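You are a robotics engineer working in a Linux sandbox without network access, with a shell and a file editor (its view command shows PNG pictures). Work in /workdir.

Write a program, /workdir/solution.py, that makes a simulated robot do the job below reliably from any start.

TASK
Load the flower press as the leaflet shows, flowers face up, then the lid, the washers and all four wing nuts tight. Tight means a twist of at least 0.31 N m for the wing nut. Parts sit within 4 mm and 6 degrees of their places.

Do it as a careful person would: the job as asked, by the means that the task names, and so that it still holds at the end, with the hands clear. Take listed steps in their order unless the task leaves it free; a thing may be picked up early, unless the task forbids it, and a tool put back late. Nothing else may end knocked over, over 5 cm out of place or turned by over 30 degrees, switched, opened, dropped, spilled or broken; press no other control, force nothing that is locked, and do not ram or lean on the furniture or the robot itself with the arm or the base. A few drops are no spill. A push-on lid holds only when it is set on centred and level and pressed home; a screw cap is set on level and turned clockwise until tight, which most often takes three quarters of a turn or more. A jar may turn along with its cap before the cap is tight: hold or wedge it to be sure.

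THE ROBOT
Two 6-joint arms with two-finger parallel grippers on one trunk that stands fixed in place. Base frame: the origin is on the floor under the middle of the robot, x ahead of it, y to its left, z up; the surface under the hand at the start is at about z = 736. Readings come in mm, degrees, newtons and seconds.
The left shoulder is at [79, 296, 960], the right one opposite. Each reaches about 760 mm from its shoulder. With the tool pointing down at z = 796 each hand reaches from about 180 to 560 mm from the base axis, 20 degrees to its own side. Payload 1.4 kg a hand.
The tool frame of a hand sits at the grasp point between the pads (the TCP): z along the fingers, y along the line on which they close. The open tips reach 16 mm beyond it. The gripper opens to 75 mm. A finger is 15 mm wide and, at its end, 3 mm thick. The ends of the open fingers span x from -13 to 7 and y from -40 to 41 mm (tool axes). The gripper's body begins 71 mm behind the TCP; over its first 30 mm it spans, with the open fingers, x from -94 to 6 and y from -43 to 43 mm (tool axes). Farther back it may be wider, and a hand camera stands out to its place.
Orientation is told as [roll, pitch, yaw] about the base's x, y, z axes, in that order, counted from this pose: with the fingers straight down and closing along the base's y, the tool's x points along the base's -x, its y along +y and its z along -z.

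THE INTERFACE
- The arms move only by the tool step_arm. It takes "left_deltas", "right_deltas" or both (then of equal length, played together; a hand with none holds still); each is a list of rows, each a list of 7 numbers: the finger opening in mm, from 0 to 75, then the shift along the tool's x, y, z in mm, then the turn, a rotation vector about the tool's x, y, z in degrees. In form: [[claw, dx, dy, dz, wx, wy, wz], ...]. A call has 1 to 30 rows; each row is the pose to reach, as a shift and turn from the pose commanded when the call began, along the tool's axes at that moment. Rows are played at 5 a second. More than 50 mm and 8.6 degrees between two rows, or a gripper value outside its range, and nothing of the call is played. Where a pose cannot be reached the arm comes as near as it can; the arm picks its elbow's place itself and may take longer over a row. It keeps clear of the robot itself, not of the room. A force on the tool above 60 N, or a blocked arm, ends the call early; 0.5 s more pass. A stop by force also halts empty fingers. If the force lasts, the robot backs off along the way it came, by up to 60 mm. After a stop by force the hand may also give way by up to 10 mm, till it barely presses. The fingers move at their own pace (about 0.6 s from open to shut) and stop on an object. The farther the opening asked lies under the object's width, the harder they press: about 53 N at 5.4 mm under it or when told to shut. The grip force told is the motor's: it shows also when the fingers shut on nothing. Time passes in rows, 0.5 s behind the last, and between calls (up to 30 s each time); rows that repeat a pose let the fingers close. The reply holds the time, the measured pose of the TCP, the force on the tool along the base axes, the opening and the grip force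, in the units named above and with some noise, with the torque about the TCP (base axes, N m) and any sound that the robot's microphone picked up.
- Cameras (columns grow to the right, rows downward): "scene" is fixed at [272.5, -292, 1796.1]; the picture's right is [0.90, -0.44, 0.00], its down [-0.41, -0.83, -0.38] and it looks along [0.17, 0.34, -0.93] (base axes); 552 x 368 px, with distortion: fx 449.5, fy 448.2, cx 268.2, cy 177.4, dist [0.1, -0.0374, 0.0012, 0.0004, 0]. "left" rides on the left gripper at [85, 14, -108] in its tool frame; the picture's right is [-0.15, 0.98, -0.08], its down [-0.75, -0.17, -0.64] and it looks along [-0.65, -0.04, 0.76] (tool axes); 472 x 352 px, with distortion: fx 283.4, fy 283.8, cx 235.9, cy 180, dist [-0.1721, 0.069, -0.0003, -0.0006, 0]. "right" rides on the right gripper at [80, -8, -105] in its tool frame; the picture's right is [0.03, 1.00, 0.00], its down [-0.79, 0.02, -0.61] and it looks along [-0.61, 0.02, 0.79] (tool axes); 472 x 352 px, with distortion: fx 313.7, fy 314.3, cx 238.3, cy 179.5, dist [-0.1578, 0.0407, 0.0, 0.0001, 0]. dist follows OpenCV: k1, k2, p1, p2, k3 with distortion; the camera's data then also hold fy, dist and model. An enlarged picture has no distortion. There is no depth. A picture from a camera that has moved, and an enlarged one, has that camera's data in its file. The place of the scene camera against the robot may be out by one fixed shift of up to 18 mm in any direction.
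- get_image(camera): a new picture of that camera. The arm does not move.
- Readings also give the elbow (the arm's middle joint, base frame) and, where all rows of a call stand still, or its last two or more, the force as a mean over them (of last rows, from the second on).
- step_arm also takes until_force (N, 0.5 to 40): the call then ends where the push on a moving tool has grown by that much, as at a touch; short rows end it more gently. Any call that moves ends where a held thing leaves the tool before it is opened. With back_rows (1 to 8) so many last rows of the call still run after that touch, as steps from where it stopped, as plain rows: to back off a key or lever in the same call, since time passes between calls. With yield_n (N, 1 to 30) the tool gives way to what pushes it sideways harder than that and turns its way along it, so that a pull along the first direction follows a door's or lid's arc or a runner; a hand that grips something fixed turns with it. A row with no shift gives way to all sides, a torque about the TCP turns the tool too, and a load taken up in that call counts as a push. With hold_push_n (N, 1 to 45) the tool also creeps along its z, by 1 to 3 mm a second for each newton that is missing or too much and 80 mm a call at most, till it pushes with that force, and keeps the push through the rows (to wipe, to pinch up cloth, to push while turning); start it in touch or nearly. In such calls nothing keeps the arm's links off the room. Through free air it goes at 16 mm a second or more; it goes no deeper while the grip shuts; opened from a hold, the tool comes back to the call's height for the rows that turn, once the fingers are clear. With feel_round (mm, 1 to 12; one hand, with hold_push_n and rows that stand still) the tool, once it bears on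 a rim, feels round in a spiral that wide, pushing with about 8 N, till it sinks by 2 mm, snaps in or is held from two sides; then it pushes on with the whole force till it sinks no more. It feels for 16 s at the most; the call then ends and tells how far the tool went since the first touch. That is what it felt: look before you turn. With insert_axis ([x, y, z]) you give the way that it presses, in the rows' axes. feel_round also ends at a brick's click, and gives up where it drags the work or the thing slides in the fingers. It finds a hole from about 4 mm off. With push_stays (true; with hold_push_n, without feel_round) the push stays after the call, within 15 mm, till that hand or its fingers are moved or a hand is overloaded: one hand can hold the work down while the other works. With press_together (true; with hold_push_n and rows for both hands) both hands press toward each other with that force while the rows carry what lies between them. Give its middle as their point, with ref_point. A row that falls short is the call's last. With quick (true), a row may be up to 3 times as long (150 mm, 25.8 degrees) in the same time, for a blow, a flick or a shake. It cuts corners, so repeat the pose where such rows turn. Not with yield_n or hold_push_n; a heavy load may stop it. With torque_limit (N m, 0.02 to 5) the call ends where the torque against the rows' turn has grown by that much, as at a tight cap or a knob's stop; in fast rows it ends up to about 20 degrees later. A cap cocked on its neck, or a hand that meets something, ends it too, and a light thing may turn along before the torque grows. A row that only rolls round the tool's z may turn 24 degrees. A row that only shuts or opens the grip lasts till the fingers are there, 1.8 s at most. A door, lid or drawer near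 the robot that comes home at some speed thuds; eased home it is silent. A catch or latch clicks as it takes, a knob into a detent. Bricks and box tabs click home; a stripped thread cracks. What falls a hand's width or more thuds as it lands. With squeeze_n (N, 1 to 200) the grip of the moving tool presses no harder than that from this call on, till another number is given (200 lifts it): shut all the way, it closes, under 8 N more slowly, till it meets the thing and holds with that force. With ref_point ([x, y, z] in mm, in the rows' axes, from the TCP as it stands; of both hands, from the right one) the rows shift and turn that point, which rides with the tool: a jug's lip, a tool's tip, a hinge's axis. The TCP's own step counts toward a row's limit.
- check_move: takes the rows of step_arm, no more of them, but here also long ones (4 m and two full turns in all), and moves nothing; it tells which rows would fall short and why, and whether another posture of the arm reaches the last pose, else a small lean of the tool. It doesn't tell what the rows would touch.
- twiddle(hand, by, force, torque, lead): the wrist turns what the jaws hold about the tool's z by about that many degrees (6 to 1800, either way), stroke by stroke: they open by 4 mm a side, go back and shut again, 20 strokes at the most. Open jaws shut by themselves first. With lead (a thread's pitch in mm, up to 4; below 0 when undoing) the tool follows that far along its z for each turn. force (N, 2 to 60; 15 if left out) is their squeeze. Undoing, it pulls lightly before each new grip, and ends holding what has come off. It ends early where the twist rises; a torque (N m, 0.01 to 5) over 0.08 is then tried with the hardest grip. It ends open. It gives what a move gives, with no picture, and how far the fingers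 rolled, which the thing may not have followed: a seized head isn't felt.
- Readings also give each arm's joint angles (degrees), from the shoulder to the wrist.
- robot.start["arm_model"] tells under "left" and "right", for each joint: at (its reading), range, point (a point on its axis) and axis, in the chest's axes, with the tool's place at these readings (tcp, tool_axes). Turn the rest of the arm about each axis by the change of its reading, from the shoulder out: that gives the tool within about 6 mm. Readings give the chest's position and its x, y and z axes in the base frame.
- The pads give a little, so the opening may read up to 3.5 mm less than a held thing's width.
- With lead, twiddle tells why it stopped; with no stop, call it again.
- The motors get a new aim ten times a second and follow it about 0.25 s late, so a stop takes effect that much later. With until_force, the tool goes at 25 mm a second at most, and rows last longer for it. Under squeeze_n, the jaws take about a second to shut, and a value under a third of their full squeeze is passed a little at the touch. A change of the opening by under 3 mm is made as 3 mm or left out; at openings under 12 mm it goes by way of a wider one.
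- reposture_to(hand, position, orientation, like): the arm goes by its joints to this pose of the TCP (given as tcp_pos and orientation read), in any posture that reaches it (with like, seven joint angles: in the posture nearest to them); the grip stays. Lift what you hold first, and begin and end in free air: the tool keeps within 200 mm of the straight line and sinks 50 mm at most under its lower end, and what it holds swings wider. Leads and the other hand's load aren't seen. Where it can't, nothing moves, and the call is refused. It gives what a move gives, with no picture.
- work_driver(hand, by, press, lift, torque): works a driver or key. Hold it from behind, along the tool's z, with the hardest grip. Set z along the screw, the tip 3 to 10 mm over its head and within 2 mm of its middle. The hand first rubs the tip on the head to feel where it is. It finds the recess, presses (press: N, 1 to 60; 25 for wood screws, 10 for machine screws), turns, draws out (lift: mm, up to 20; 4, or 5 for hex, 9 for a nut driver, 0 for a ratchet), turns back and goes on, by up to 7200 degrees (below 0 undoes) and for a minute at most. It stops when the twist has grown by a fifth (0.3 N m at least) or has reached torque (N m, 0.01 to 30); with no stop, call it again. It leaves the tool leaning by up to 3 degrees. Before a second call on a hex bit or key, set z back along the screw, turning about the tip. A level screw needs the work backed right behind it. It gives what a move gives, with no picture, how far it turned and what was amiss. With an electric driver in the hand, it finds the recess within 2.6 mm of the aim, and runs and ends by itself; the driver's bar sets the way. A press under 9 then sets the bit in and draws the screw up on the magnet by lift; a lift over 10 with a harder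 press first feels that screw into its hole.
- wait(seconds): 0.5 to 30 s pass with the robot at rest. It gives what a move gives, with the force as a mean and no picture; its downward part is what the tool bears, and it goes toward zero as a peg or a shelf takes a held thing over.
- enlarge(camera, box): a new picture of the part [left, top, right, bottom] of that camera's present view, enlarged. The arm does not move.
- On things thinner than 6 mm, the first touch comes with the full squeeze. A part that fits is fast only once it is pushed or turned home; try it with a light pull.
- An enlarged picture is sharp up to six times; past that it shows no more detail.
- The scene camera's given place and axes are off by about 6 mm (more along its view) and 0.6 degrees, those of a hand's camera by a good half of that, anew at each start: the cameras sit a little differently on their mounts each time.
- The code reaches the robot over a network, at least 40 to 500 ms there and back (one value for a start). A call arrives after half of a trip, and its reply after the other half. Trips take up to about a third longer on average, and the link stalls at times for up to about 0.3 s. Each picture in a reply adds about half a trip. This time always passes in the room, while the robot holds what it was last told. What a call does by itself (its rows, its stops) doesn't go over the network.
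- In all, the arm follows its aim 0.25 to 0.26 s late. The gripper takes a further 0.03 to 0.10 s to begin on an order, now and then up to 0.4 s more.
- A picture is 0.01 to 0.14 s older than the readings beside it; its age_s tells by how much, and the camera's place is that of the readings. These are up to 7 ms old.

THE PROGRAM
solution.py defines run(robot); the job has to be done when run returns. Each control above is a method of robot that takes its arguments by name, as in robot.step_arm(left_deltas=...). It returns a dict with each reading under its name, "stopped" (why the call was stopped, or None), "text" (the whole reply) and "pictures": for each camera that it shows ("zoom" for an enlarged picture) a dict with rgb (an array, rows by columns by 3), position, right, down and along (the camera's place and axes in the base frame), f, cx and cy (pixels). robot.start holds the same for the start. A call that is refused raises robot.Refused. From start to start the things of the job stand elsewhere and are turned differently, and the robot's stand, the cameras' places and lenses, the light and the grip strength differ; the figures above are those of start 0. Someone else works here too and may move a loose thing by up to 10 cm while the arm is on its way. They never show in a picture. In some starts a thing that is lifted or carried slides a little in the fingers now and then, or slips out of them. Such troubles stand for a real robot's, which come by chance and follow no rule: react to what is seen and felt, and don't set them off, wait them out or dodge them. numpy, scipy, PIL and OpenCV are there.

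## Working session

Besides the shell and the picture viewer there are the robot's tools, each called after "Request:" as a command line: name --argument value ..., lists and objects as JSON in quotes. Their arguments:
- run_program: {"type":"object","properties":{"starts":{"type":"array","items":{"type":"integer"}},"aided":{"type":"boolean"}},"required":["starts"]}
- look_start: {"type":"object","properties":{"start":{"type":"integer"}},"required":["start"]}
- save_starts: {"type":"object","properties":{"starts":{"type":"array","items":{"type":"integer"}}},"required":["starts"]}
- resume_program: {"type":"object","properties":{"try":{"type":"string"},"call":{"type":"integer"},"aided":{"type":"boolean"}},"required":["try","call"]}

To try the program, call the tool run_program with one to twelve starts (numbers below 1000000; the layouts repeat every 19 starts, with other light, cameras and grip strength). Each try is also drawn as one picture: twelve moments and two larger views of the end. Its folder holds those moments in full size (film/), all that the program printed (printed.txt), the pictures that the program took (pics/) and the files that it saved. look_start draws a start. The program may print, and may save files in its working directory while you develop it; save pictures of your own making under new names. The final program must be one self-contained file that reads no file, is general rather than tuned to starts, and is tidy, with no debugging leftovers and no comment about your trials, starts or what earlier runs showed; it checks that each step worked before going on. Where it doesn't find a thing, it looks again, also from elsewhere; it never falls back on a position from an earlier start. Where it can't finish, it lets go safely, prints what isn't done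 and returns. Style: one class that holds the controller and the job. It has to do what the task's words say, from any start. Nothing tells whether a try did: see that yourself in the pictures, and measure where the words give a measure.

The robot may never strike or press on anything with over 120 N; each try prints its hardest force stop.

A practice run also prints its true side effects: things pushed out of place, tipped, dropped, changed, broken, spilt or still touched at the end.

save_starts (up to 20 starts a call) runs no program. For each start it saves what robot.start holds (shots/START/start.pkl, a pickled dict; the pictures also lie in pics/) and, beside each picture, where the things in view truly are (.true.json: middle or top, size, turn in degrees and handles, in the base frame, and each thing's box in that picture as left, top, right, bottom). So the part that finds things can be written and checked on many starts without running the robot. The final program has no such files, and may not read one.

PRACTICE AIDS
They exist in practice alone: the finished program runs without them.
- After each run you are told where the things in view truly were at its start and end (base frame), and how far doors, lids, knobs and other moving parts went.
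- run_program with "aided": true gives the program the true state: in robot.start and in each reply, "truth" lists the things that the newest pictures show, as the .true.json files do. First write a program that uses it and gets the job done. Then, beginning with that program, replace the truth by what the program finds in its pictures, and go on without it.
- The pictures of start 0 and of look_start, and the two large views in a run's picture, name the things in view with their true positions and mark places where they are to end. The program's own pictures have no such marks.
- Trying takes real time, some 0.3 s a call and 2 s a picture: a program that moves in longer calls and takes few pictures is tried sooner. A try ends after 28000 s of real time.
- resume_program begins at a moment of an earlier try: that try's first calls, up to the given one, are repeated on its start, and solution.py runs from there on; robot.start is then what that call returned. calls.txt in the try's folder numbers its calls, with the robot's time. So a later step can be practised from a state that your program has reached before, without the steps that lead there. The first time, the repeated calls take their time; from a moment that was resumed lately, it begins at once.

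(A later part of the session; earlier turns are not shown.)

```bash
cd /workdir && cat src/55_find.py src/60_hands.py
```

```text
    # ------------------------------------------------------------------ finding things

    KIT = {"lid": 1, "base": 1, "card": 7, "nut": 4, "washer": 4}
    # Redness and blueness of the paper, and the share that is printed on; the last is a tray's floor.
    FACES = {"daisy": (0.14, 0.25, 0.25), "pansy": (-0.03, -0.24, 0.2), "fern": (-0.08, 0.06, 0.15),
             "spacer": (0.12, -0.08, 0.0), None: (-0.4, 0.4, 0.2)}
    WORKPLACE = np.array([460.0, 60.0]), np.array([320.0, 540.0])

    def survey(self, rows, arms):
        """Pictures of the table from above, in rows at these distances from the robot."""
        views = []
        for arm in arms:
            columns = range(530, 50, -90) if arm is self.left else range(0, -400, -95)
            for number, x in enumerate(rows):
                for y in columns[::(-1) ** number]:
                    self.peer(arm, np.array([x, y, self.table]), 340, 90)
                    views.append(self.look(arm))
        return views

    def loose(self, kind):
        return [thing for thing in self.things if thing.kind == kind]

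    def find_trays(self, views):
        """The two blue trays, the left one first."""
        top = self.overhead(views, np.array([480, 60, self.table + self.TRAY_TOP]), (320, 580), 2.0)
        blue = blur(top.tone[..., 1] - top.tone[..., 0], 0.7)
        level = 0.6 * np.percentile(blue[top.known], 93)
        found = []
        for contour in cv2.findContours((blue > level).astype(np.uint8), cv2.RETR_EXTERNAL, cv2.CHAIN_APPROX_NONE)[0]:
            box = cv2.minAreaRect(contour)
            if 105 < min(box[1]) and max(box[1]) < 175:
                corners = self.lift(top, cv2.boxPoints(box), self.table + self.TRAY_TOP)
                frame = pose(spin(wrap(bearing(corners[1] - corners[0]), 90)), np.r_[corners.mean(0)[:2], self.table])
                found.append(self.make_tray(frame, *np.ptp(apply(inverse(frame), corners), axis=0)[:2]))
        return sorted(found, key=lambda tray: -tray.frame[1, 3])

    def guesses(self, kind, views):
        """Things of a kind that the pictures may show anywhere on the table, the likeliest first."""
        middle, half = self.WORKPLACE
        if kind == "nut":
            top = self.overhead(views, np.r_[middle, self.table + 8], half, 1.5)
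            yellow = -blur(top.tone[..., 1], 1)
            yellow -= np.maximum(cv2.morphologyEx(yellow, cv2.MORPH_OPEN, disc(9)), -0.25)
            mass = blur(np.maximum(yellow - 0.08, 0) * (top.tone[..., 0] > -0.15), 5)
            peaks = np.argwhere((mass == cv2.dilate(mass, disc(9))) & (mass > 0.015))
            places = self.lift(top, peaks[np.argsort(-mass[tuple(peaks.T)]), ::-1], self.table + 8)
            return [self.make_thing(kind, pose(None, place - 8 * UP)) for place in places if place[0] < 655][:16]
        thing = self.make_thing(kind, pose(None, np.r_[middle, self.table + self.TRAY_TOP * (kind != "base")]))
        stances = [pose(spin(yaw), thing.frame[:3, 3]) for yaw in range(0, 180, 180 if kind == "washer" else 4)]
        found, unsized = [], kind in ("lid", "card") and not self.press
        for score, frame in self.scan(thing, views, stances, half, 6 + 3 * self.KIT[kind]):
            thing = self.make_thing(kind, frame)
            corners = apply(frame, self.corners(thing))
            best = sorted(views, key=lambda view: norm(view.frame[:3, 3] - frame[:3, 3])
                          - 200 * self.in_sight(view, corners).mean())
            found.append((score + self.fit(thing, best[:2], [3, 3, 1, 0, 0, 3, 0.02 * unsized]), thing))
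        self.dbg = found  # DEV
        return [thing for merit, thing in sorted(found, key=lambda pair: -pair[0]) if merit > 0.7]

    def clashes(self, thing):
        """Whether a thing would be where another is known to be."""
        place = self.middle(thing)
        for other in self.things if thing is self.press else self.others(thing):
            if other is thing or any(other is arm.held for arm in self.arms):
                continue
            if other.kind == "tray" and thing.kind != "base":
                continue
            if other.kind in ("nut", "washer"):
                if thing.kind in ("nut", "washer") and norm((self.middle(other) - place)[:2]) < 11:
                    return True
            elif self.outside(other, place) < {"nut": -3, "washer": -3, "card": 12}.get(thing.kind, 25):
                if place[2] < self.top_of(other) + 0.5 or thing.kind in ("base", "lid"):
                    return True
        return False

    def stances(self, thing, heights):
        """Poses in which a thing may rest at its place, on ground of these heights."""
        step = {"washer": 180, "nut": 12}.get(thing.kind, 4)
        return [self.resting(thing, spin(yaw) @ rot([tilt, 0, 0]), np.r_[self.middle(thing)[:2], height])
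                for height in heights for tilt in thing.tilts for yaw in range(0, 360 if tilt else 180, step)]

    def resting(self, thing, turn, place):
        """The pose in which a thing, turned so, has its middle above a place and its lowest point level with it."""
        corners = self.corners(thing) @ turn.T
        return pose(turn, place - np.r_[(corners.min(0) + corners.max(0))[:2] / 2, corners[:, 2].min()])

    def underside(self, thing):
        """The height of the ground on which a thing rests."""
        lowest = apply(thing.frame, self.corners(thing))[:, 2].min()
        return min(self.grounds(thing), key=lambda height: abs(height - lowest))

    def grounds(self, thing):
        """The heights at which a thing may have come to rest at its place."""
        heights, bare = [], True
        for other in self.others(thing) if thing.kind not in ("base", "tray") else []:
            beyond = self.outside(other, self.middle(thing))
            if other.kind == "tray" and beyond < 5:
                levels = {"nut": [self.TRAY_FLOOR], "washer": [self.TRAY_TOP, self.TRAY_FLOOR]}
                heights += [self.table + level for level in levels.get(thing.kind, [self.TRAY_TOP])]
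                bare &= beyond > -5
            elif other.kind in ("base", "lid", "card") and beyond < 0:
                heights.append(self.top_of(other))
        return heights + [self.table] * bool(bare)

    @staticmethod
    def top_of(thing):
        return apply(thing.frame, thing.parts[1].points * thing.scale)[:, 2].mean()

    def read_face(self, card, views):
        """Notes what a card shows, and turns its +x toward the flower's head or the fern's tip."""
        top = self.overhead(views, self.middle(card), 70, 1.0)
        x, y = np.mgrid[-54:55:2, -20:21:2].reshape(2, -1)
        pixels = self.project(top, apply(card.frame, np.c_[x, y, 0 * x + self.CARD] * card.scale))
        seen = self.sample(top.known.astype(float), pixels)[:, 0] > 0.99
        x, y, tone = x[seen], y[seen], self.sample(top.tone, pixels[seen])
        if seen.mean() < 0.4:
            return None
        paper = np.median(tone, axis=0)[:2]
        ink = norm(tone[:, :2] - paper) > 0.08
        looks = np.r_[paper, ink.mean()]
        face = min(self.FACES, key=lambda name: norm((looks - self.FACES[name]) * [2.5, 1, 1.5]))
        if face and (ink @ (x - x.mean()) < 0) != (face == "fern"):
            card.frame = card.frame @ pose(spin(180))
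        return face

    def looks_right(self, thing, view):
        """Whether a thing has its own colour where it is taken to be."""
        if thing.kind == "card":
            face = self.read_face(thing, [view])
            thing.face = thing.face or face
            return face is not None and face == thing.face
        if thing.kind not in ("nut", "washer"):
            return True
        pixels = self.project(view, apply(thing.frame, self.corners(thing)))
        blue = np.percentile(self.sample(self.tone(view), 0.8 * pixels[:, None] + 0.2 * pixels[::5])[..., 1], 15)
        self.dbg = blue  # DEV
        return (blue < -0.2) == (thing.kind == "nut")

    def spot(self, thing, views, half=18, heights=None):
        """Finds a thing near its last place in close pictures; tells whether it is there."""
        last, found = thing.frame, []
        small = thing.kind in ("nut", "washer")
        tilt = {"lid": 1.5, "nut": 2.0}.get(thing.kind, 0.0)
        stances = self.stances(thing, heights or [self.underside(thing)])
        for score, frame in self.scan(thing, views[:1], stances, half, 6):
            reversed_ = frame[2, 2] > 0.5 and frame[:, 0] @ last[:, 0] < 0
            thing.frame = frame @ pose(spin(180 * reversed_))
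            support = self.fit(thing, views, [2, 2, 0.3, tilt, tilt, 4], 3 if small else 5)
            print('   spot', thing.kind, '%.2f %.2f' % (score, support), self.middle(thing), '%.0f %.0f' % (bearing(thing.frame[:, 0]), lean(thing.frame))) if not found else 0  # DEV
            if support > 0.58 and not self.clashes(thing) and any(self.looks_right(thing, view) for view in views):
                found.append((support + score, thing.frame))
        thing.frame = max(found, key=lambda pair: pair[0])[1] if found else last
        return bool(found)

    def close_up(self, arm, thing, margin=22):
        return self.look(arm, self.around(self.middle(thing), np.abs(self.corners(thing)[:, 0]).max() + margin))

    def inspect(self, arm, thing, half=18):
        """Looks at a thing from above and from aside; tells whether it is within a distance of its place."""
        views = []
        for yaw, slant in ((90, 0), (0, 24)):
            self.peer(arm, self.middle(thing), 265 + half, yaw, slant)
            views.append(self.close_up(arm, thing, half + 6))
        thing.tilts = (0, 96, 118) if thing.kind == "nut" else (0,)
        there = any(self.spot(thing, order, half, self.grounds(thing)) for order in (views, views[::-1]))
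        thing.tilts = (min(thing.tilts, key=lambda tilt: abs(tilt - lean(thing.frame))),)
        return there

    def forget(self, thing):
        self.things = [other for other in self.things if other is not thing]

    def nearer_arm(self, place):
        return min(self.arms, key=lambda arm: norm(place[:2] - arm.shoulder[:2]))

    def take_stock(self, kinds, rows, arms=None):
        """Looks over the table for the trays and for the missing things of these kinds."""
        views = self.survey(rows, arms or self.arms)
        for tray in self.find_trays(views):
            known = [other for other in self.loose("tray") if self.outside(other, tray.frame[:3, 3]) < 50]
            if known:
                self.relocate(known[0], tray.frame)
            else:
                self.things.append(tray)
        for kind in kinds:
            wanted = self.KIT[kind] - sum(thing.kind == kind for thing in self.fitted)
            for thing in self.guesses(kind, views) if len(self.loose(kind)) < wanted else []:
                if len(self.loose(kind)) < wanted and not self.clashes(thing):
                    if self.inspect(self.nearer_arm(self.middle(thing)), thing):
                        self.things.append(thing)
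            if kind == "card" and self.loose(kind) and not self.press:
                self.rescale(np.median([card.scale for card in self.loose(kind)]) - 0.01)

    def rescale(self, scale):
        self.scale = scale
        for thing in self.things:
            if thing.kind != "tray":
                thing.scale = scale
    # ------------------------------------------------------------------ grasping

    SQUEEZE = {"card": 7, "lid": 50, "washer": 20, "nut": 25, "base": 25, "tray": 50}

    def clearance(self, tool, claw, held=None):
        """How much room the hand has beside it in a pose; its fingertips may just touch the ground."""
        hand = self.hand_at(shifted(tool, 3 * UP), claw)
        points = apply(hand.frame, self.hand_points(claw))
        room = points[:, 2].min() - self.table
        for other in self.others(held):
            near = points[self.outside(other, points) < 25]
            if len(near):
                room = min(room, self.distance(other, near), self.distance(hand, apply(other.frame, self.corners(other))))
        return room

    def strain(self, arm, tool, claw, held=None):
        """A cost for a pose that grows as reach and room get tight, and is infinite where they fail."""
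        reach = min(self.solve(arm, shifted(tool, height * UP))[1] for height in (0, 45))
        room = self.clearance(tool, claw, held) if reach > 3 else 0
        return 20 / min(reach, 25) + 10 / min(room, 5) if room > 2 else np.inf

    def holds(self, thing):
        """Ways to take a thing: the spot under the fingertips, the hand's yaw against the thing's,
        how far ahead of the spot the fingers are, their pitch, roll and opening, and a cost."""
        around = range(0, 360, 15)
        if thing.kind == "tray":
            rim = thing.parts[1].points[:, 0].mean()
            return [((rim, y, 5), yaw, 0, 0, 0, 26, 0) for y in (-70, 0, 70) for yaw in (-90, 90)]
        if thing.kind == "base":
            pairs = product((-52, 52), (0, 180), (0, 15, 30))
            return ([((x, 0, 54), yaw, 0, pitch, 0, 75, pitch / 20) for x, yaw, pitch in pairs]
                    + [((x, y, 58), yaw, 0, 35, 0, 26, 12) for x, y in self.STUDS for yaw in around[::2]])
        if thing.kind == "card":
            return [((0, 0, low), yaw, -13, 5, roll, 68, low + abs(roll))
                    for low, yaw, roll in product((-4.5, -2, -0.4), (0, 180), (0, -3, 3)) if low < -1 or not roll]
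        if thing.kind == "lid":
            return [((0, 0, 17), yaw, 0, pitch, 0, 50, pitch / 10 + abs(wrap(yaw - 90, 180)) / 60)
                    for yaw, pitch in product(around, range(0, 45, 8))]
        if thing.kind == "washer":
            return [((0, 0, low), yaw, 0, pitch, roll, 32, low + pitch / 5 + abs(roll) / 3)
                    for low, yaw, pitch, roll in product((-4.5, -0.4), around, range(0, 45, 8), (0, -7, 7))
                    if low < -1 or not roll]
        if lean(thing.frame) < 45:
            return [((0, 0, low), yaw, ahead, pitch, 0, 18, low / 3 + pitch / 5 + 2 * (ahead < 0))
                    for (low, ahead), yaw, pitch in product(((6.5, 14), (9, 13), (11.5, 12), (10, -13)),
                                                            (0, 180), (0, 15, 30))]
        by_wing_tips = [((0, 0, 13), 90 * side, 0, pitch, 0, claw, 11 - side * pitch / 4 - claw / 8)
                        for side, pitch, claw in product((-1, 1), (0, 10, 20, 35, 45), (39, 45))]
        return by_wing_tips + [((0, 0, 9), yaw + half, 0, pitch, 0, 30 + abs(yaw) / 4, 15 + abs(yaw) / 5 + pitch / 10)
                               for yaw, half, pitch in product(range(-60, 61, 20), (0, 180), (0, 20, 35))]

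    def grasp_pose(self, thing, spot, yaw, ahead, pitch, roll):
        """The tool's pose for one of a thing's holds; beside a lying nut the fingertips touch the ground."""
        yaw += bearing(thing.frame[:, 0])
        place = apply(thing.frame, np.multiply(spot, thing.scale)) + spin(yaw)[:, 0] * ahead
        lowest = place[2] if lean(thing.frame) < 45 else apply(thing.frame, self.corners(thing))[:, 2].min() - 0.4
        tool = self.aimed(place, yaw, pitch, roll, point=(0.5 + pitch / 18, 0, 10))
        return shifted(tool, UP * (lowest - apply(tool, [(6.5, 0, 16), (-12, 0, 16)])[:, 2].min()))

    def choose_grasp(self, thing, errand):
        """The best hand and grasp for a thing, or None; errand gives the cost of what follows."""
        best = None
        for *hold, claw, cost in sorted(self.holds(thing), key=lambda hold: hold[-1]):
            tool = self.grasp_pose(thing, *hold)
            cost += 3 * thing.tried.count(hold)
            for arm in self.arms if best is None or cost + 2.8 < best.cost else ():
                total = cost + self.strain(arm, tool, claw)
                if total < (best.cost if best else np.inf):
                    total += errand(arm, thing, inverse(tool) @ thing.frame)
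                if total < (best.cost if best else np.inf):
                    best = Record(arm=arm, hold=hold, claw=claw, cost=total)
        print('grasp', thing.kind, self.middle(thing), best and (best.arm.name, best.hold, best.claw, '%.1f' % best.cost))  # DEV
        return best

    def seize(self, thing, grasp):
        """Closes a hand on a thing, unless the thing is no longer where it was."""
        def goal(height=0):
            return shifted(self.grasp_pose(thing, *grasp.hold), height * UP)

        def seen(reach):
            view = self.close_up(arm, thing, 10)
            slant = norm(unit(self.middle(thing) - view.frame[:3, 3])[:2])
            return self.fit(thing, [view], [2, 2, 1.5 * slant ** 5, 0, 0, 3], reach) > 0.5

        arm, expected = grasp.arm, thing.frame
        self.travel(arm, goal(35), grasp.claw)
        there = seen(8) if thing.kind == "tray" else self.spot(thing, [self.close_up(arm, thing)])
        if not there or self.apart(thing, expected, thing.frame) > 12:
            return False
        thing.tried.append(grasp.hold)
        self.move(arm, goal(22), goal(1), step=5)
        for attempt in range(4):
            if not seen(4):
                break
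            self.settle(arm, goal(), within=0.7, angle=1.0, tries=4)
            print('   settled', gap(goal(), self.hand(arm)), arm.q)  # DEV
            if attempt and norm(gap(goal(), self.hand(arm))[:3]) < attempt + 0.3:
                return self.close_on(arm, thing)
        self.move(arm, shifted(self.hand(arm), 35 * UP))
        return False

    def close_on(self, arm, thing):
        """Shuts a hand and notes how the thing has come to sit in it; tells whether it met the thing."""
        self.grip(arm, 0, squeeze_n=self.SQUEEZE[thing.kind])
        view, before, found = self.close_up(arm, thing, 10), thing.frame, []
        tilt = 5 * (thing.kind == "nut")
        for yaw in (0, -15, 15, -30, 30) if thing.kind == "nut" else (0,):
            thing.frame = pose(spin(yaw), self.middle(thing)) @ shifted(before, -self.middle(thing))
            found.append((self.fit(thing, [view], [2, 2, 0.1 + tilt / 10, tilt, tilt, 3 + tilt], 4), thing.frame))
            thing.frame = before
        thing.frame = max(found, key=lambda pair: pair[0])[1]
        thing.taken_at, thing.width = self.hand(arm), self.opening(arm)
        thing.grip = inverse(thing.taken_at) @ thing.frame
        print('  seized', self.opening(arm), gap(self.hand(arm), self.grasp_pose(thing, *thing.tried[-1])))  # DEV
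        if thing.width < 1.2:
            self.let_go(arm)
        return thing.width >= 1.2

    def pick_up(self, thing, errand):
        """Lifts a thing; returns the arm that holds it, or None once the thing has been looked for anew."""
        grasp = self.choose_grasp(thing, errand)
        if grasp and self.seize(thing, grasp):
            grasp.arm.held, grasp.arm.load = thing, 1.0 * (thing.kind == "lid")
            if self.move(grasp.arm, shifted(self.hand(grasp.arm), 25 * UP), step=5) and self.see_held(grasp.arm):
                return grasp.arm
            self.let_go(grasp.arm)
        if not self.inspect(self.nearer_arm(self.middle(thing)), thing):
            self.forget(thing)
        return None

    def still_holds(self, arm):
        """Whether the fingers are as far apart as when they closed on what they hold."""
        return abs(self.opening(arm) - arm.held.width) < 0.5 + 0.3 * min(arm.held.width, 10)

    def see_held(self, arm, views=None, spread=(2.5, 1, 2.5, 1.5, 3, 2)):
        """Measures how a thing sits in the fingers; tells whether it is still there."""
        thing, tool, found = arm.held, self.hand(arm), []
        thing.frame = tool @ thing.grip
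        if not self.still_holds(arm):
            return False
        views = views or [self.close_up(arm, thing, 12)]
        for x, pitch in product((0, -5, 5), (0, -10, 10)):
            thing.frame = tool @ nudged(thing.grip, np.array([x, 0, 0, 0, pitch, 0]))
            found.append((self.fit(thing, views, spread, 4, tool), thing.frame))
            if found[0][0] > 0.72:
                break
        support, thing.frame = max(found, key=lambda pair: pair[0])
        print('   held %.2f %d' % (support, len(found)), gap(inverse(tool) @ thing.frame, thing.grip), self.opening(arm))  # DEV
        if support > 0.55:
            thing.grip = inverse(tool) @ thing.frame
        return support > 0.55

    def let_go(self, arm):
        """Opens a hand a little and draws it up."""
        if arm.held:
            arm.held.frame = self.hand(arm) @ arm.held.grip
        self.grip(arm, min(75, max(self.opening(arm) + 12, 18)))
        arm.held, arm.load = None, 0.0
        self.move(arm, shifted(self.hand(arm), 35 * UP), step=8)

    def fetch(self, kind, face, errand):
        """Gets a loose thing of a kind into a hand, wherever it has got to; returns that arm."""
        searches = 0
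        for _ in range(14):
            choice = [thing for thing in self.loose(kind) if thing.face == face]
            if not choice:
                searches += 1
                if searches > 3:
                    break
                self.take_stock([kind], [(500,), (250, 420, 590), (300, 470)][searches - 1])
                continue
            thing = min(choice, key=lambda thing: thing.frame[0, 3] + 100 * len(thing.tried))
            if lean(thing.frame) > 45:
                self.set_aside(thing)
                continue
            arm = self.pick_up(thing, errand)
            if arm:
                return arm
        raise RuntimeError(f"no {face or kind} could be {'picked up' if choice else 'found'}")

    def set_aside(self, nut):
        """Puts a nut on a free spot near the robot, as nearly upright as the hand can turn it."""
        def berth(arm, thing, grip):
            spots = np.array(list(product(range(200, 330, 20), range(-370, -150, 20), [self.table + 0.5])))
            room = np.min([self.outside(other, spots) for other in self.others(thing)], axis=0)
            merit = np.minimum(room, 50) - np.abs(norm((spots - arm.shoulder)[:, :2]) - 280) / 8
            for tilt in (0, 12, 22, 30, 38, *thing.tilts):
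                turn = rot([tilt, 0, 0])
                lowest = apply(self.resting(thing, turn, 0) @ inverse(grip), self.hand_points(44))[:, 2].min()
                for spot in spots[np.argsort(-merit)[:6]] if lowest > (3 if 0 < tilt < 45 else -1) else []:
                    yaws = [yaw for yaw in range(0, 360, 20)
                            if tilt < 45 or self.strain(arm, self.aimed(spot + 20 * UP, yaw + 90, 45), 45, thing) < 4.5]
                    tools = [self.resting(thing, spin(yaw) @ turn, spot) @ inverse(grip) for yaw in yaws]
                    costs = [self.strain(arm, tool, 44, thing) for tool in tools] + [np.inf]
                    if min(costs) < np.inf:
                        return min(costs) + tilt / 10, tools[np.argmin(costs)]
            return np.inf, None

        arm = self.pick_up(nut, lambda *how: berth(*how)[0])
        if not arm:
            return
        tool = berth(arm, nut, nut.grip)[1]
        nut.tried = []
        self.put_down(arm, nut.taken_at if tool is None else tool)

    def put_down(self, arm, tool):
        """Lets go of the held thing with the hand in a pose, and looks where it has come to rest."""
        thing = arm.held
        if self.travel(arm, shifted(tool, 15 * UP)) and self.move(arm, tool, step=4):
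            self.settle(arm, tool, within=(3, 3, 0.8), angle=2, tries=2)
        self.let_go(arm)
        if not self.inspect(arm, thing, 25):
            self.forget(thing)
```

```bash
cd /workdir && cat src/70_arrange.py src/80_load.py src/85_screw.py src/90_job.py
```

```text
    # ------------------------------------------------------------------ bringing the work within reach

    def footprint(self, thing, frame):
        half = np.abs(self.corners(thing)).max(0)
        steps = np.linspace(-1, 1, 13)
        return apply(frame, np.array([*product(steps, (-1, 1), [0]), *product((-1, 1), steps, [0])]) * half)

    def route(self, thing, goal):
        """Poses by which a thing slides to a goal, as clear of the other large things as may be."""
        fixed = [other for other in self.others(thing) if other.kind in ("tray", "base", "lid", "card")
                 and self.outside(thing, self.middle(other)) > 0]
        whole, routes = gap(goal, thing.frame), []
        for share, aside, turn in product((0.3, 0.6, 0.9), range(-90, 91, 15), (0, 0.3, 0.7)):
            via = nudged(thing.frame, whole * np.repeat([share, turn], 3) + [0, aside, 0, 0, 0, 0])
            poses = [nudged(start, gap(end, start) * k / 8)
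                     for start, end in ((thing.frame, via), (via, goal)) for k in range(1, 9)]
            prints = np.array([self.footprint(thing, frame) for frame in poses])
            room = np.min([np.full(16, 25)] + [self.outside(other, prints).min(1) for other in fixed], axis=0)
            routes.append((np.exp(-room / 6).sum() + abs(aside) / 100, poses))
        return min(routes, key=lambda pair: pair[0])[1]

    def drag(self, thing, goal):
        """Clears the way, then slides a thing toward a goal for as far as one grasp allows."""
        def reached(arm, grip):
            return [*(self.solve(arm, frame @ inverse(grip))[1] > 3 for frame in route), False].index(False)

        route = self.route(thing, goal)
        swept = [Record(parts=thing.parts, scale=thing.scale, frame=frame) for frame in route]
        for _ in range(10):
            in_way = [nut for nut in self.loose("nut") if self.outside(thing, self.middle(nut)) > 0
                      and min(self.outside(ghost, self.middle(nut)) for ghost in swept[1:]) < 32]
            if in_way:
                self.set_aside(min(in_way, key=lambda nut: len(nut.tried)))
        grasp = self.choose_grasp(thing, lambda arm, _, grip: len(route) - reached(arm, grip))
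        if grasp and self.seize(thing, grasp):
            arm = grasp.arm
            steps = route[:max(1, reached(arm, thing.grip))]
            level = [shifted(frame, UP * (thing.frame - frame)[2, 3]) for frame in steps]
            self.move(arm, *(frame @ inverse(thing.grip) for frame in level), step=8)
            self.relocate(thing, self.hand(arm) @ thing.grip)
            self.let_go(arm)
            thing.tried = []

    def relocate(self, thing, frame):
        """Notes that a thing has slid to a new pose, with all that lies on it."""
        frame = pose(spin(bearing(frame[:, 0])), np.r_[frame[:2, 3], thing.frame[2, 3]])
        for other in self.others(thing):
            if other.kind not in ("tray", "base") and self.outside(thing, self.middle(other)) < 0:
                other.frame = frame @ inverse(thing.frame) @ other.frame
        thing.frame = frame

    def press_site(self):
        """A pose of the press that both hands reach from all sides, clear of the nut tray."""
        fixed = [thing for thing in self.things if thing.kind in ("tray", "lid") and thing is not self.card_tray]
        choices = []
        for x, y, yaw in product(range(310, 350, 5), range(-60, 130, 10), (45, 55, 62)):
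            site = pose(spin(yaw), [x, y, self.table])
            room = min(self.outside(thing, self.footprint(self.press, site)).min() for thing in fixed)
            choices.append((2 * abs(x - 340) + abs(y + 10) + abs(yaw - 55) + 8 * max(22 - room, 0), site))
        return min(choices, key=lambda pair: pair[0])[1]

    def tray_berth(self, tray, site):
        """The nearest pose of the card tray in which all cards are in reach and the press has room."""
        cards = np.array([card.frame[:3, 3] for card in self.loose("card") if self.outside(tray, card.frame[:3, 3]) < 0]
                         + [tray.frame[:3, 3]])
        choices = []
        for x, y in product(range(-260, 1, 10), range(-150, 200, 10)):
            frame = shifted(tray.frame, [x, y, 0])
            edge = self.footprint(tray, frame)
            faults = [norm((cards + [x, y, 0] - self.left.shoulder)[:, :2]).max() - 490,
                      125 - norm(edge - site[:3, 3]).min(), 190 - edge[:, 0].min(), frame[1, 3] - 410]
            choices.append((np.hypot(x, y) + 20 * np.maximum(faults, 0).sum(), frame))
        return min(choices, key=lambda pair: pair[0])[1]

    def shift_tray(self, tray, goal):
        for _ in range(4):
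            if norm(self.footprint(tray, goal) - self.footprint(tray, tray.frame)).max() < 25:
                return
            self.drag(tray, goal)
            self.take_stock([], [tray.frame[0, 3] - 30], [self.left])
        raise RuntimeError("the card tray could not be slid to its place")

    def shift_press(self, goal):
        for _ in range(6):
            if abs(wrap(bearing(goal[:, 0]) - bearing(self.press.frame[:, 0]))) > 90:
                goal = goal @ pose(spin(180))
            off = gap(goal, self.press.frame)
            if norm(off[:2]) < 25 and abs(off[5]) < 10:
                return
            self.drag(self.press, goal)
            self.find_press()
        raise RuntimeError("the press could not be slid within reach")

    def find_press(self):
        """Finds the press again, with a hand that is free."""
        arm = self.nearer_arm(self.press.frame[:3, 3])
        arm = self.other(arm) if arm.held else arm
        if not any(self.inspect(arm, self.press, half) for half in (40, 130, 200)):
            raise RuntimeError("the press is no longer to be found")

    def measure_press(self):
        """Gets the kit's size and the press's height from pictures all around."""
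        views = []
        for arm in self.arms:
            for yaw, slant in ((90, 0), (0, 30), (45, 42), (135, 18)):
                self.peer(arm, self.middle(self.press), 230, yaw, slant)
                views.append(self.close_up(arm, self.press))
        for reach in (5, 2):
            support = self.fit(self.press, views, [2, 2, 1.5, 0, 0, 2, 0.02], reach)
        print('measure', support, self.scale, self.press.scale, self.press.frame[:3, 3] - self.table * UP)  # DEV
        if support < 0.7:
            self.press.scale, self.press.frame[2, 3] = self.scale, self.table
            self.find_press()
        self.rescale(self.press.scale)
        return support >= 0.7
    # ------------------------------------------------------------------ loading the press

    PROBES = [(0, 0), (0, 0), (1.2, 0), (-1.2, 0), (0, 1), (0, -1), (2.4, 0), (-2.4, 0)]

    def seats(self, kind, place, face):
        """The poses on the press in which a part may end; all flowers point the same way."""
        yaws = range(0, 360, 180 if kind in ("card", "lid") else 15)
        flowers = [part for part in self.fitted if part.face not in (None, "spacer")]
        if flowers and face not in (None, "spacer"):
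            yaws = [bearing(flowers[0].seat[:, 0])]
        return [pose(spin(yaw), np.multiply(place, self.scale)) for yaw in yaws]

    def install(self, kind, place, face=None):
        """Fetches a part and sets it on the press, until it is seen to sit there."""
        def best_seat(arm, thing, grip):
            claw = {"card": 60, "lid": 36, "washer": 28, "nut": 18}[kind]
            tools = [shifted(self.press.frame @ seat @ inverse(grip), 6 * UP) for seat in seats]
            costs = [self.strain(arm, tool, claw, thing) for tool in tools]
            return min(costs), seats[np.argmin(costs)]

        seats = self.seats(kind, place, face)
        for _ in range(6):
            arm = self.fetch(kind, face, lambda *how: best_seat(*how)[0])
            part = arm.held
            part.seat = best_seat(arm, part, part.grip)[1]
            if self.lower_onto_studs(arm, part):
                self.let_go(arm)
            elif self.opening(arm) > 1.5:
                self.put_down(arm, part.taken_at)
                continue
            else:
                self.let_go(arm)
            last = part.frame
            if self.sits(arm, part):
                self.forget(part)
                self.fitted.append(part)
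                if kind == "lid":
                    on_top = [solid(apply(part.seat, piece.points * self.scale) / self.scale) for piece in part.parts]
                    self.press.parts = on_top + self.press.parts
                return part
            part.frame = last
            if not self.inspect(arm, part, 50):
                self.forget(part)
        raise RuntimeError(f"the {face or kind} could not be set on the press")

    def lower_onto_studs(self, arm, part):
        """Threads the held part past the tips of the studs and dowels; tells whether it got to its seat."""
        release = part.seat[2, 3] + {"card": 4.5, "washer": 8.0}.get(part.kind, 0.0)
        gates = np.multiply([self.STUD_TOP] + [self.DOWEL_TOP] * (part.kind == "card"), self.scale)
        for _ in range(4):
            before = self.press.frame
            self.travel(arm, self.lookout(arm, part, gates[0]))
            if not self.see_both(arm, part, gates[0]):
                return False
            if norm(gap(self.press.frame, before)) < 6:
                break
        self.move(arm, self.over_seat(part, gates[0] + 10), step=5)
        for gate in gates:
            if not any(self.pass_gate(arm, part, gate, max(gate - 9, release), probe) for probe in self.PROBES):
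                return False
        if release < gates[-1] - 10:
            self.bring(arm, part, release, 1.2)
        return True

    def pass_gate(self, arm, part, gate, below, probe):
        """Lines the held part up over tips of a height and lowers it; tells whether it went past them."""
        aside = spin(bearing(self.hand(arm)[:, 0])) @ np.r_[probe, 0]
        for _ in range(5):
            if not self.still_holds(arm):
                return False
            self.bring(arm, part, gate + 2, 0.4, aside)
            if not self.see_both(arm, part, gate):
                return False
            off = gap(self.over_seat(part, gate + 2, aside) @ part.grip, part.frame)
            print('   off', off)  # DEV
            if norm(off[:2]) + abs(off[5]) * (part.kind in ("card", "lid")) < (0.9 if part.kind == "card" else 0.6):
                break
        self.bring(arm, part, max(gate - 1.5, below), 0.55, aside)
        self.bring(arm, part, below, 1.5, aside)
        if not self.see_both(arm, part, gate):
            return False
        corners = apply(inverse(self.press.frame) @ part.frame, part.parts[0].points * [1, 1, 0] * part.scale)
        height = corners[:, 2].max() if part.kind == "card" else corners[:, 2].mean()
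        print('  gate %.1f %.1f' % (height - gate, below - gate), gap(inverse(self.press.frame) @ part.frame, part.seat), self.ft(arm), self.n)  # DEV
        if height < max(gate - 4, below + 2.5):
            return True
        self.bring(arm, part, gate + 4, 2, aside)
        return False

    def over_seat(self, part, height, aside=(0, 0, 0)):
        """The tool's pose that has the held part at a height above the press's foot."""
        frame = shifted(self.press.frame @ part.seat, aside + UP * (height - part.seat[2, 3]))
        return frame @ inverse(part.grip)

    def bring(self, arm, part, height, within, aside=(0, 0, 0)):
        goal = self.over_seat(part, height, aside)
        if norm(gap(goal, self.hand(arm))[:3]) > 5:
            self.move(arm, goal, step=2.5)
        angle = within * np.array([1.5, 1.5, 0.8]) if part.kind in ("card", "lid") else 2.5
        ok = self.settle(arm, goal, part.grip[:3, 3], (within, within, max(within, 0.8)), angle, int(1.7 / within ** 2) + 1)
        print('   bring %.1f' % height, ok, gap(goal @ part.grip, self.hand(arm) @ part.grip), self.n)  # DEV

    def lookout(self, arm, part, height):
        """A pose near the one over the seat from which the camera sees the studs past the held part."""
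        studs = self.STUDS * self.scale if part.kind in ("card", "lid") else [part.seat[:2, 3]]
        marks = apply(self.press.frame, [(x + dx, y + dy, z * self.scale) for (x, y), dx, dy, z
                                         in product(studs, (-3, 3), (-3, 3), (60, 68, 75))])
        lens, choices = self.lenses[arm.name], []
        for x, y, z in product(*[(0, -12, 12, -40, 40, -60, 60)] * 2, (10, 22)) if part.kind != "card" else [(0, 0, 10)]:
            tool = self.over_seat(part, height + z, self.press.frame[:3, :3] @ [x, y, 0])
            view = Record(rgb=lens["rgb"], f=lens["f"], centre=np.array([lens["cx"], lens["cy"]]),
                          frame=tool @ arm.mount, tool=tool, opening=self.opening(arm))
            part.frame = tool @ part.grip
            seen = self.in_sight(view, marks) & ~self.hides(part, view.frame[:3, 3], marks, 1)
            choices.append((seen.mean() - norm([x, y, z]) / 200 - (self.solve(arm, tool)[1] < 3), tool))
        return max(choices, key=lambda pair: pair[0])[1]

    def see_both(self, arm, part, height):
        """Measures the held part and the press in the same pictures; tells whether the part is still held."""
        large = part.kind in ("card", "lid")
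        part.frame, target = self.hand(arm) @ part.grip, self.over_seat(part, height - 6) @ part.grip
        views = [self.look(arm, np.vstack([self.around(apply(frame, (x, 0, 0)), 40 if large else 20)
                                           for frame in (part.frame, target)])) for x in ((-55, 55) if large else (0,))]
        if not self.see_held(arm, views):
            return False
        if not self.see_press(self.look(arm)):
            self.find_press()
        elif large:
            self.fit(self.press, views, [1, 1, 0.3, 0, 0, 0.7], 2)
        else:
            stud = self.make_thing("stud", self.press.frame @ pose(None, part.seat[:3, 3] * [1, 1, 0]))
            support = self.fit(stud, views, [0.6, 0.6, 0, 0, 0, 0], 2)
            print('   stud %.2f' % support, apply(inverse(self.press.frame), stud.frame[:3, 3])[:2] - part.seat[:2, 3], self.press.frame[2, 3] - self.table)  # DEV
            if support > 0.5:
                part.seat = pose(part.seat, [*apply(inverse(self.press.frame), stud.frame[:3, 3])[:2], part.seat[2, 3]])
        return True

    def see_press(self, view):
        """Follows the press in a wide picture; tells whether it is still about where it was."""
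        last = self.press.frame
        if self.fit(self.press, [view], [3, 3, 1, 0, 0, 2], 6) > 0.72:
            return True
        self.press.frame = last
        return self.spot(self.press, [view])

    def sits(self, arm, part):
        """Whether a part that was let go lies on its seat."""
        part.frame = self.press.frame @ part.seat
        self.move(arm, self.raised(arm, self.hand(arm)))
        if not self.see_press(self.look(arm)):
            self.find_press()
        part.frame = seat = self.press.frame @ part.seat
        if part.kind == "nut":
            return self.see_nut(arm, part)
        view = self.close_up(arm, part, 12)
        support = self.fit(part, [view], [1.5, 1.5, 0.5, 1, 2, 2], 4)
        there = support > 0.55 and self.looks_right(part, view)
        print('   support %.2f' % support)  # DEV
        off = gap(part.frame, seat)
        print('  sits', there, off)  # DEV
        return there and norm(off[:3]) < 3.5 and lean(part.frame) < (9 if part.kind == "washer" else 3)
    # ------------------------------------------------------------------ turning the nuts

    def see_nut(self, arm, nut):
        """Measures a nut's height and turn on its stud; tells whether it is on the stud."""
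        stud = self.make_thing("stud", self.press.frame @ pose(None, nut.seat[:3, 3] * [1, 1, 0]))
        nut.frame = self.press.frame @ nut.seat
        view, found = self.close_up(arm, nut, 6), []
        for yaw in sorted(range(-90, 90, 15), key=abs):
            nut.frame = self.press.frame @ nut.seat @ pose(spin(yaw))
            found.append((self.fit(nut, [view], [1, 1, 0, 0, 0, 6], 3), nut.frame))
            if found[-1][0] > 0.82:
                break
        support, nut.frame = max(found, key=lambda pair: pair[0])
        if support < 0.62 or not self.looks_right(nut, view):
            print('   no nut %.2f' % support)  # DEV
            return False
        nut.seat = inverse(self.press.frame) @ nut.frame
        tip = self.fit(stud, [view], [0.7, 0.7, 0, 0, 0, 0], 1.5)
        ray = nut.frame[:3, 3] + 9 * UP - view.frame[:3, 3]
        nut.frame = shifted(nut.frame, ray * ((stud.frame - nut.frame)[:2, 3] @ ray[:2]) / (ray[:2] @ ray[:2]))
        nut.seat = inverse(self.press.frame) @ nut.frame
        print('   nut %.2f %.2f' % (support, tip), nut.seat[:3, 3] / self.scale, '%.1f' % bearing(nut.seat[:, 0]), 'press', self.press.frame[:3, 3], '%.1f' % bearing(self.press.frame[:, 0]))  # DEV
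        return True

    def astride(self, nut, yaw, height=0):
        """The tool's pose with a finger on either side of a nut's hub."""
        return self.aimed(apply(self.press.frame, nut.seat[:3, 3]) + height * UP, yaw, point=(0, 0, 18.5))

    def turning_range(self, arm, nut):
        """The yaws through which a hand can turn a nut, in the order of tightening."""
        facing = bearing(self.press.frame[:3, 3] - arm.shoulder)
        return [yaw for yaw in facing + np.arange(140, -141, -2) if self.solve(arm, self.astride(nut, yaw))[1] > 8]

    def twist(self, arm, nut, start, end, height=0, pace=15, **options):
        """Turns the hand about a nut's stud, by so many degrees a row."""
        yaws = np.linspace(start, end, int(abs(end - start) / pace) + 2)
        return self.drive(arm, [self.solve(arm, self.astride(nut, yaw, height))[0] for yaw in yaws[:1 if height else 0].tolist() + yaws[1:].tolist()], **options)
    # ------------------------------------------------------------------ the job

    def get_to_know(self):
        self.faces = self.read_leaflet()
        for rows in ((490,), (330, 560)):
            if len(self.loose("tray")) < 2 or any(len(self.loose(kind)) < self.KIT[kind] for kind in list(self.KIT)[:4]):
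                self.take_stock(["lid", "card", "base", "nut"], rows)
        if not self.loose("base") or len(self.loose("tray")) < 2:
            raise RuntimeError("the press and its two trays were not found")
        self.press = self.loose("base")[0]
        self.card_tray = max(self.loose("tray"), key=lambda tray: tray.frame[1, 3])
        self.tray_home = self.card_tray.frame

    def arrange(self):
        site = self.press_site()
        print('site', site[:2, 3], bearing(site[:, 0]))  # DEV
        self.shift_tray(self.card_tray, self.tray_berth(self.card_tray, site))
        for _ in range(3):
            self.shift_press(site)
            if self.measure_press():
                return
        raise RuntimeError("the press could not be measured")
```

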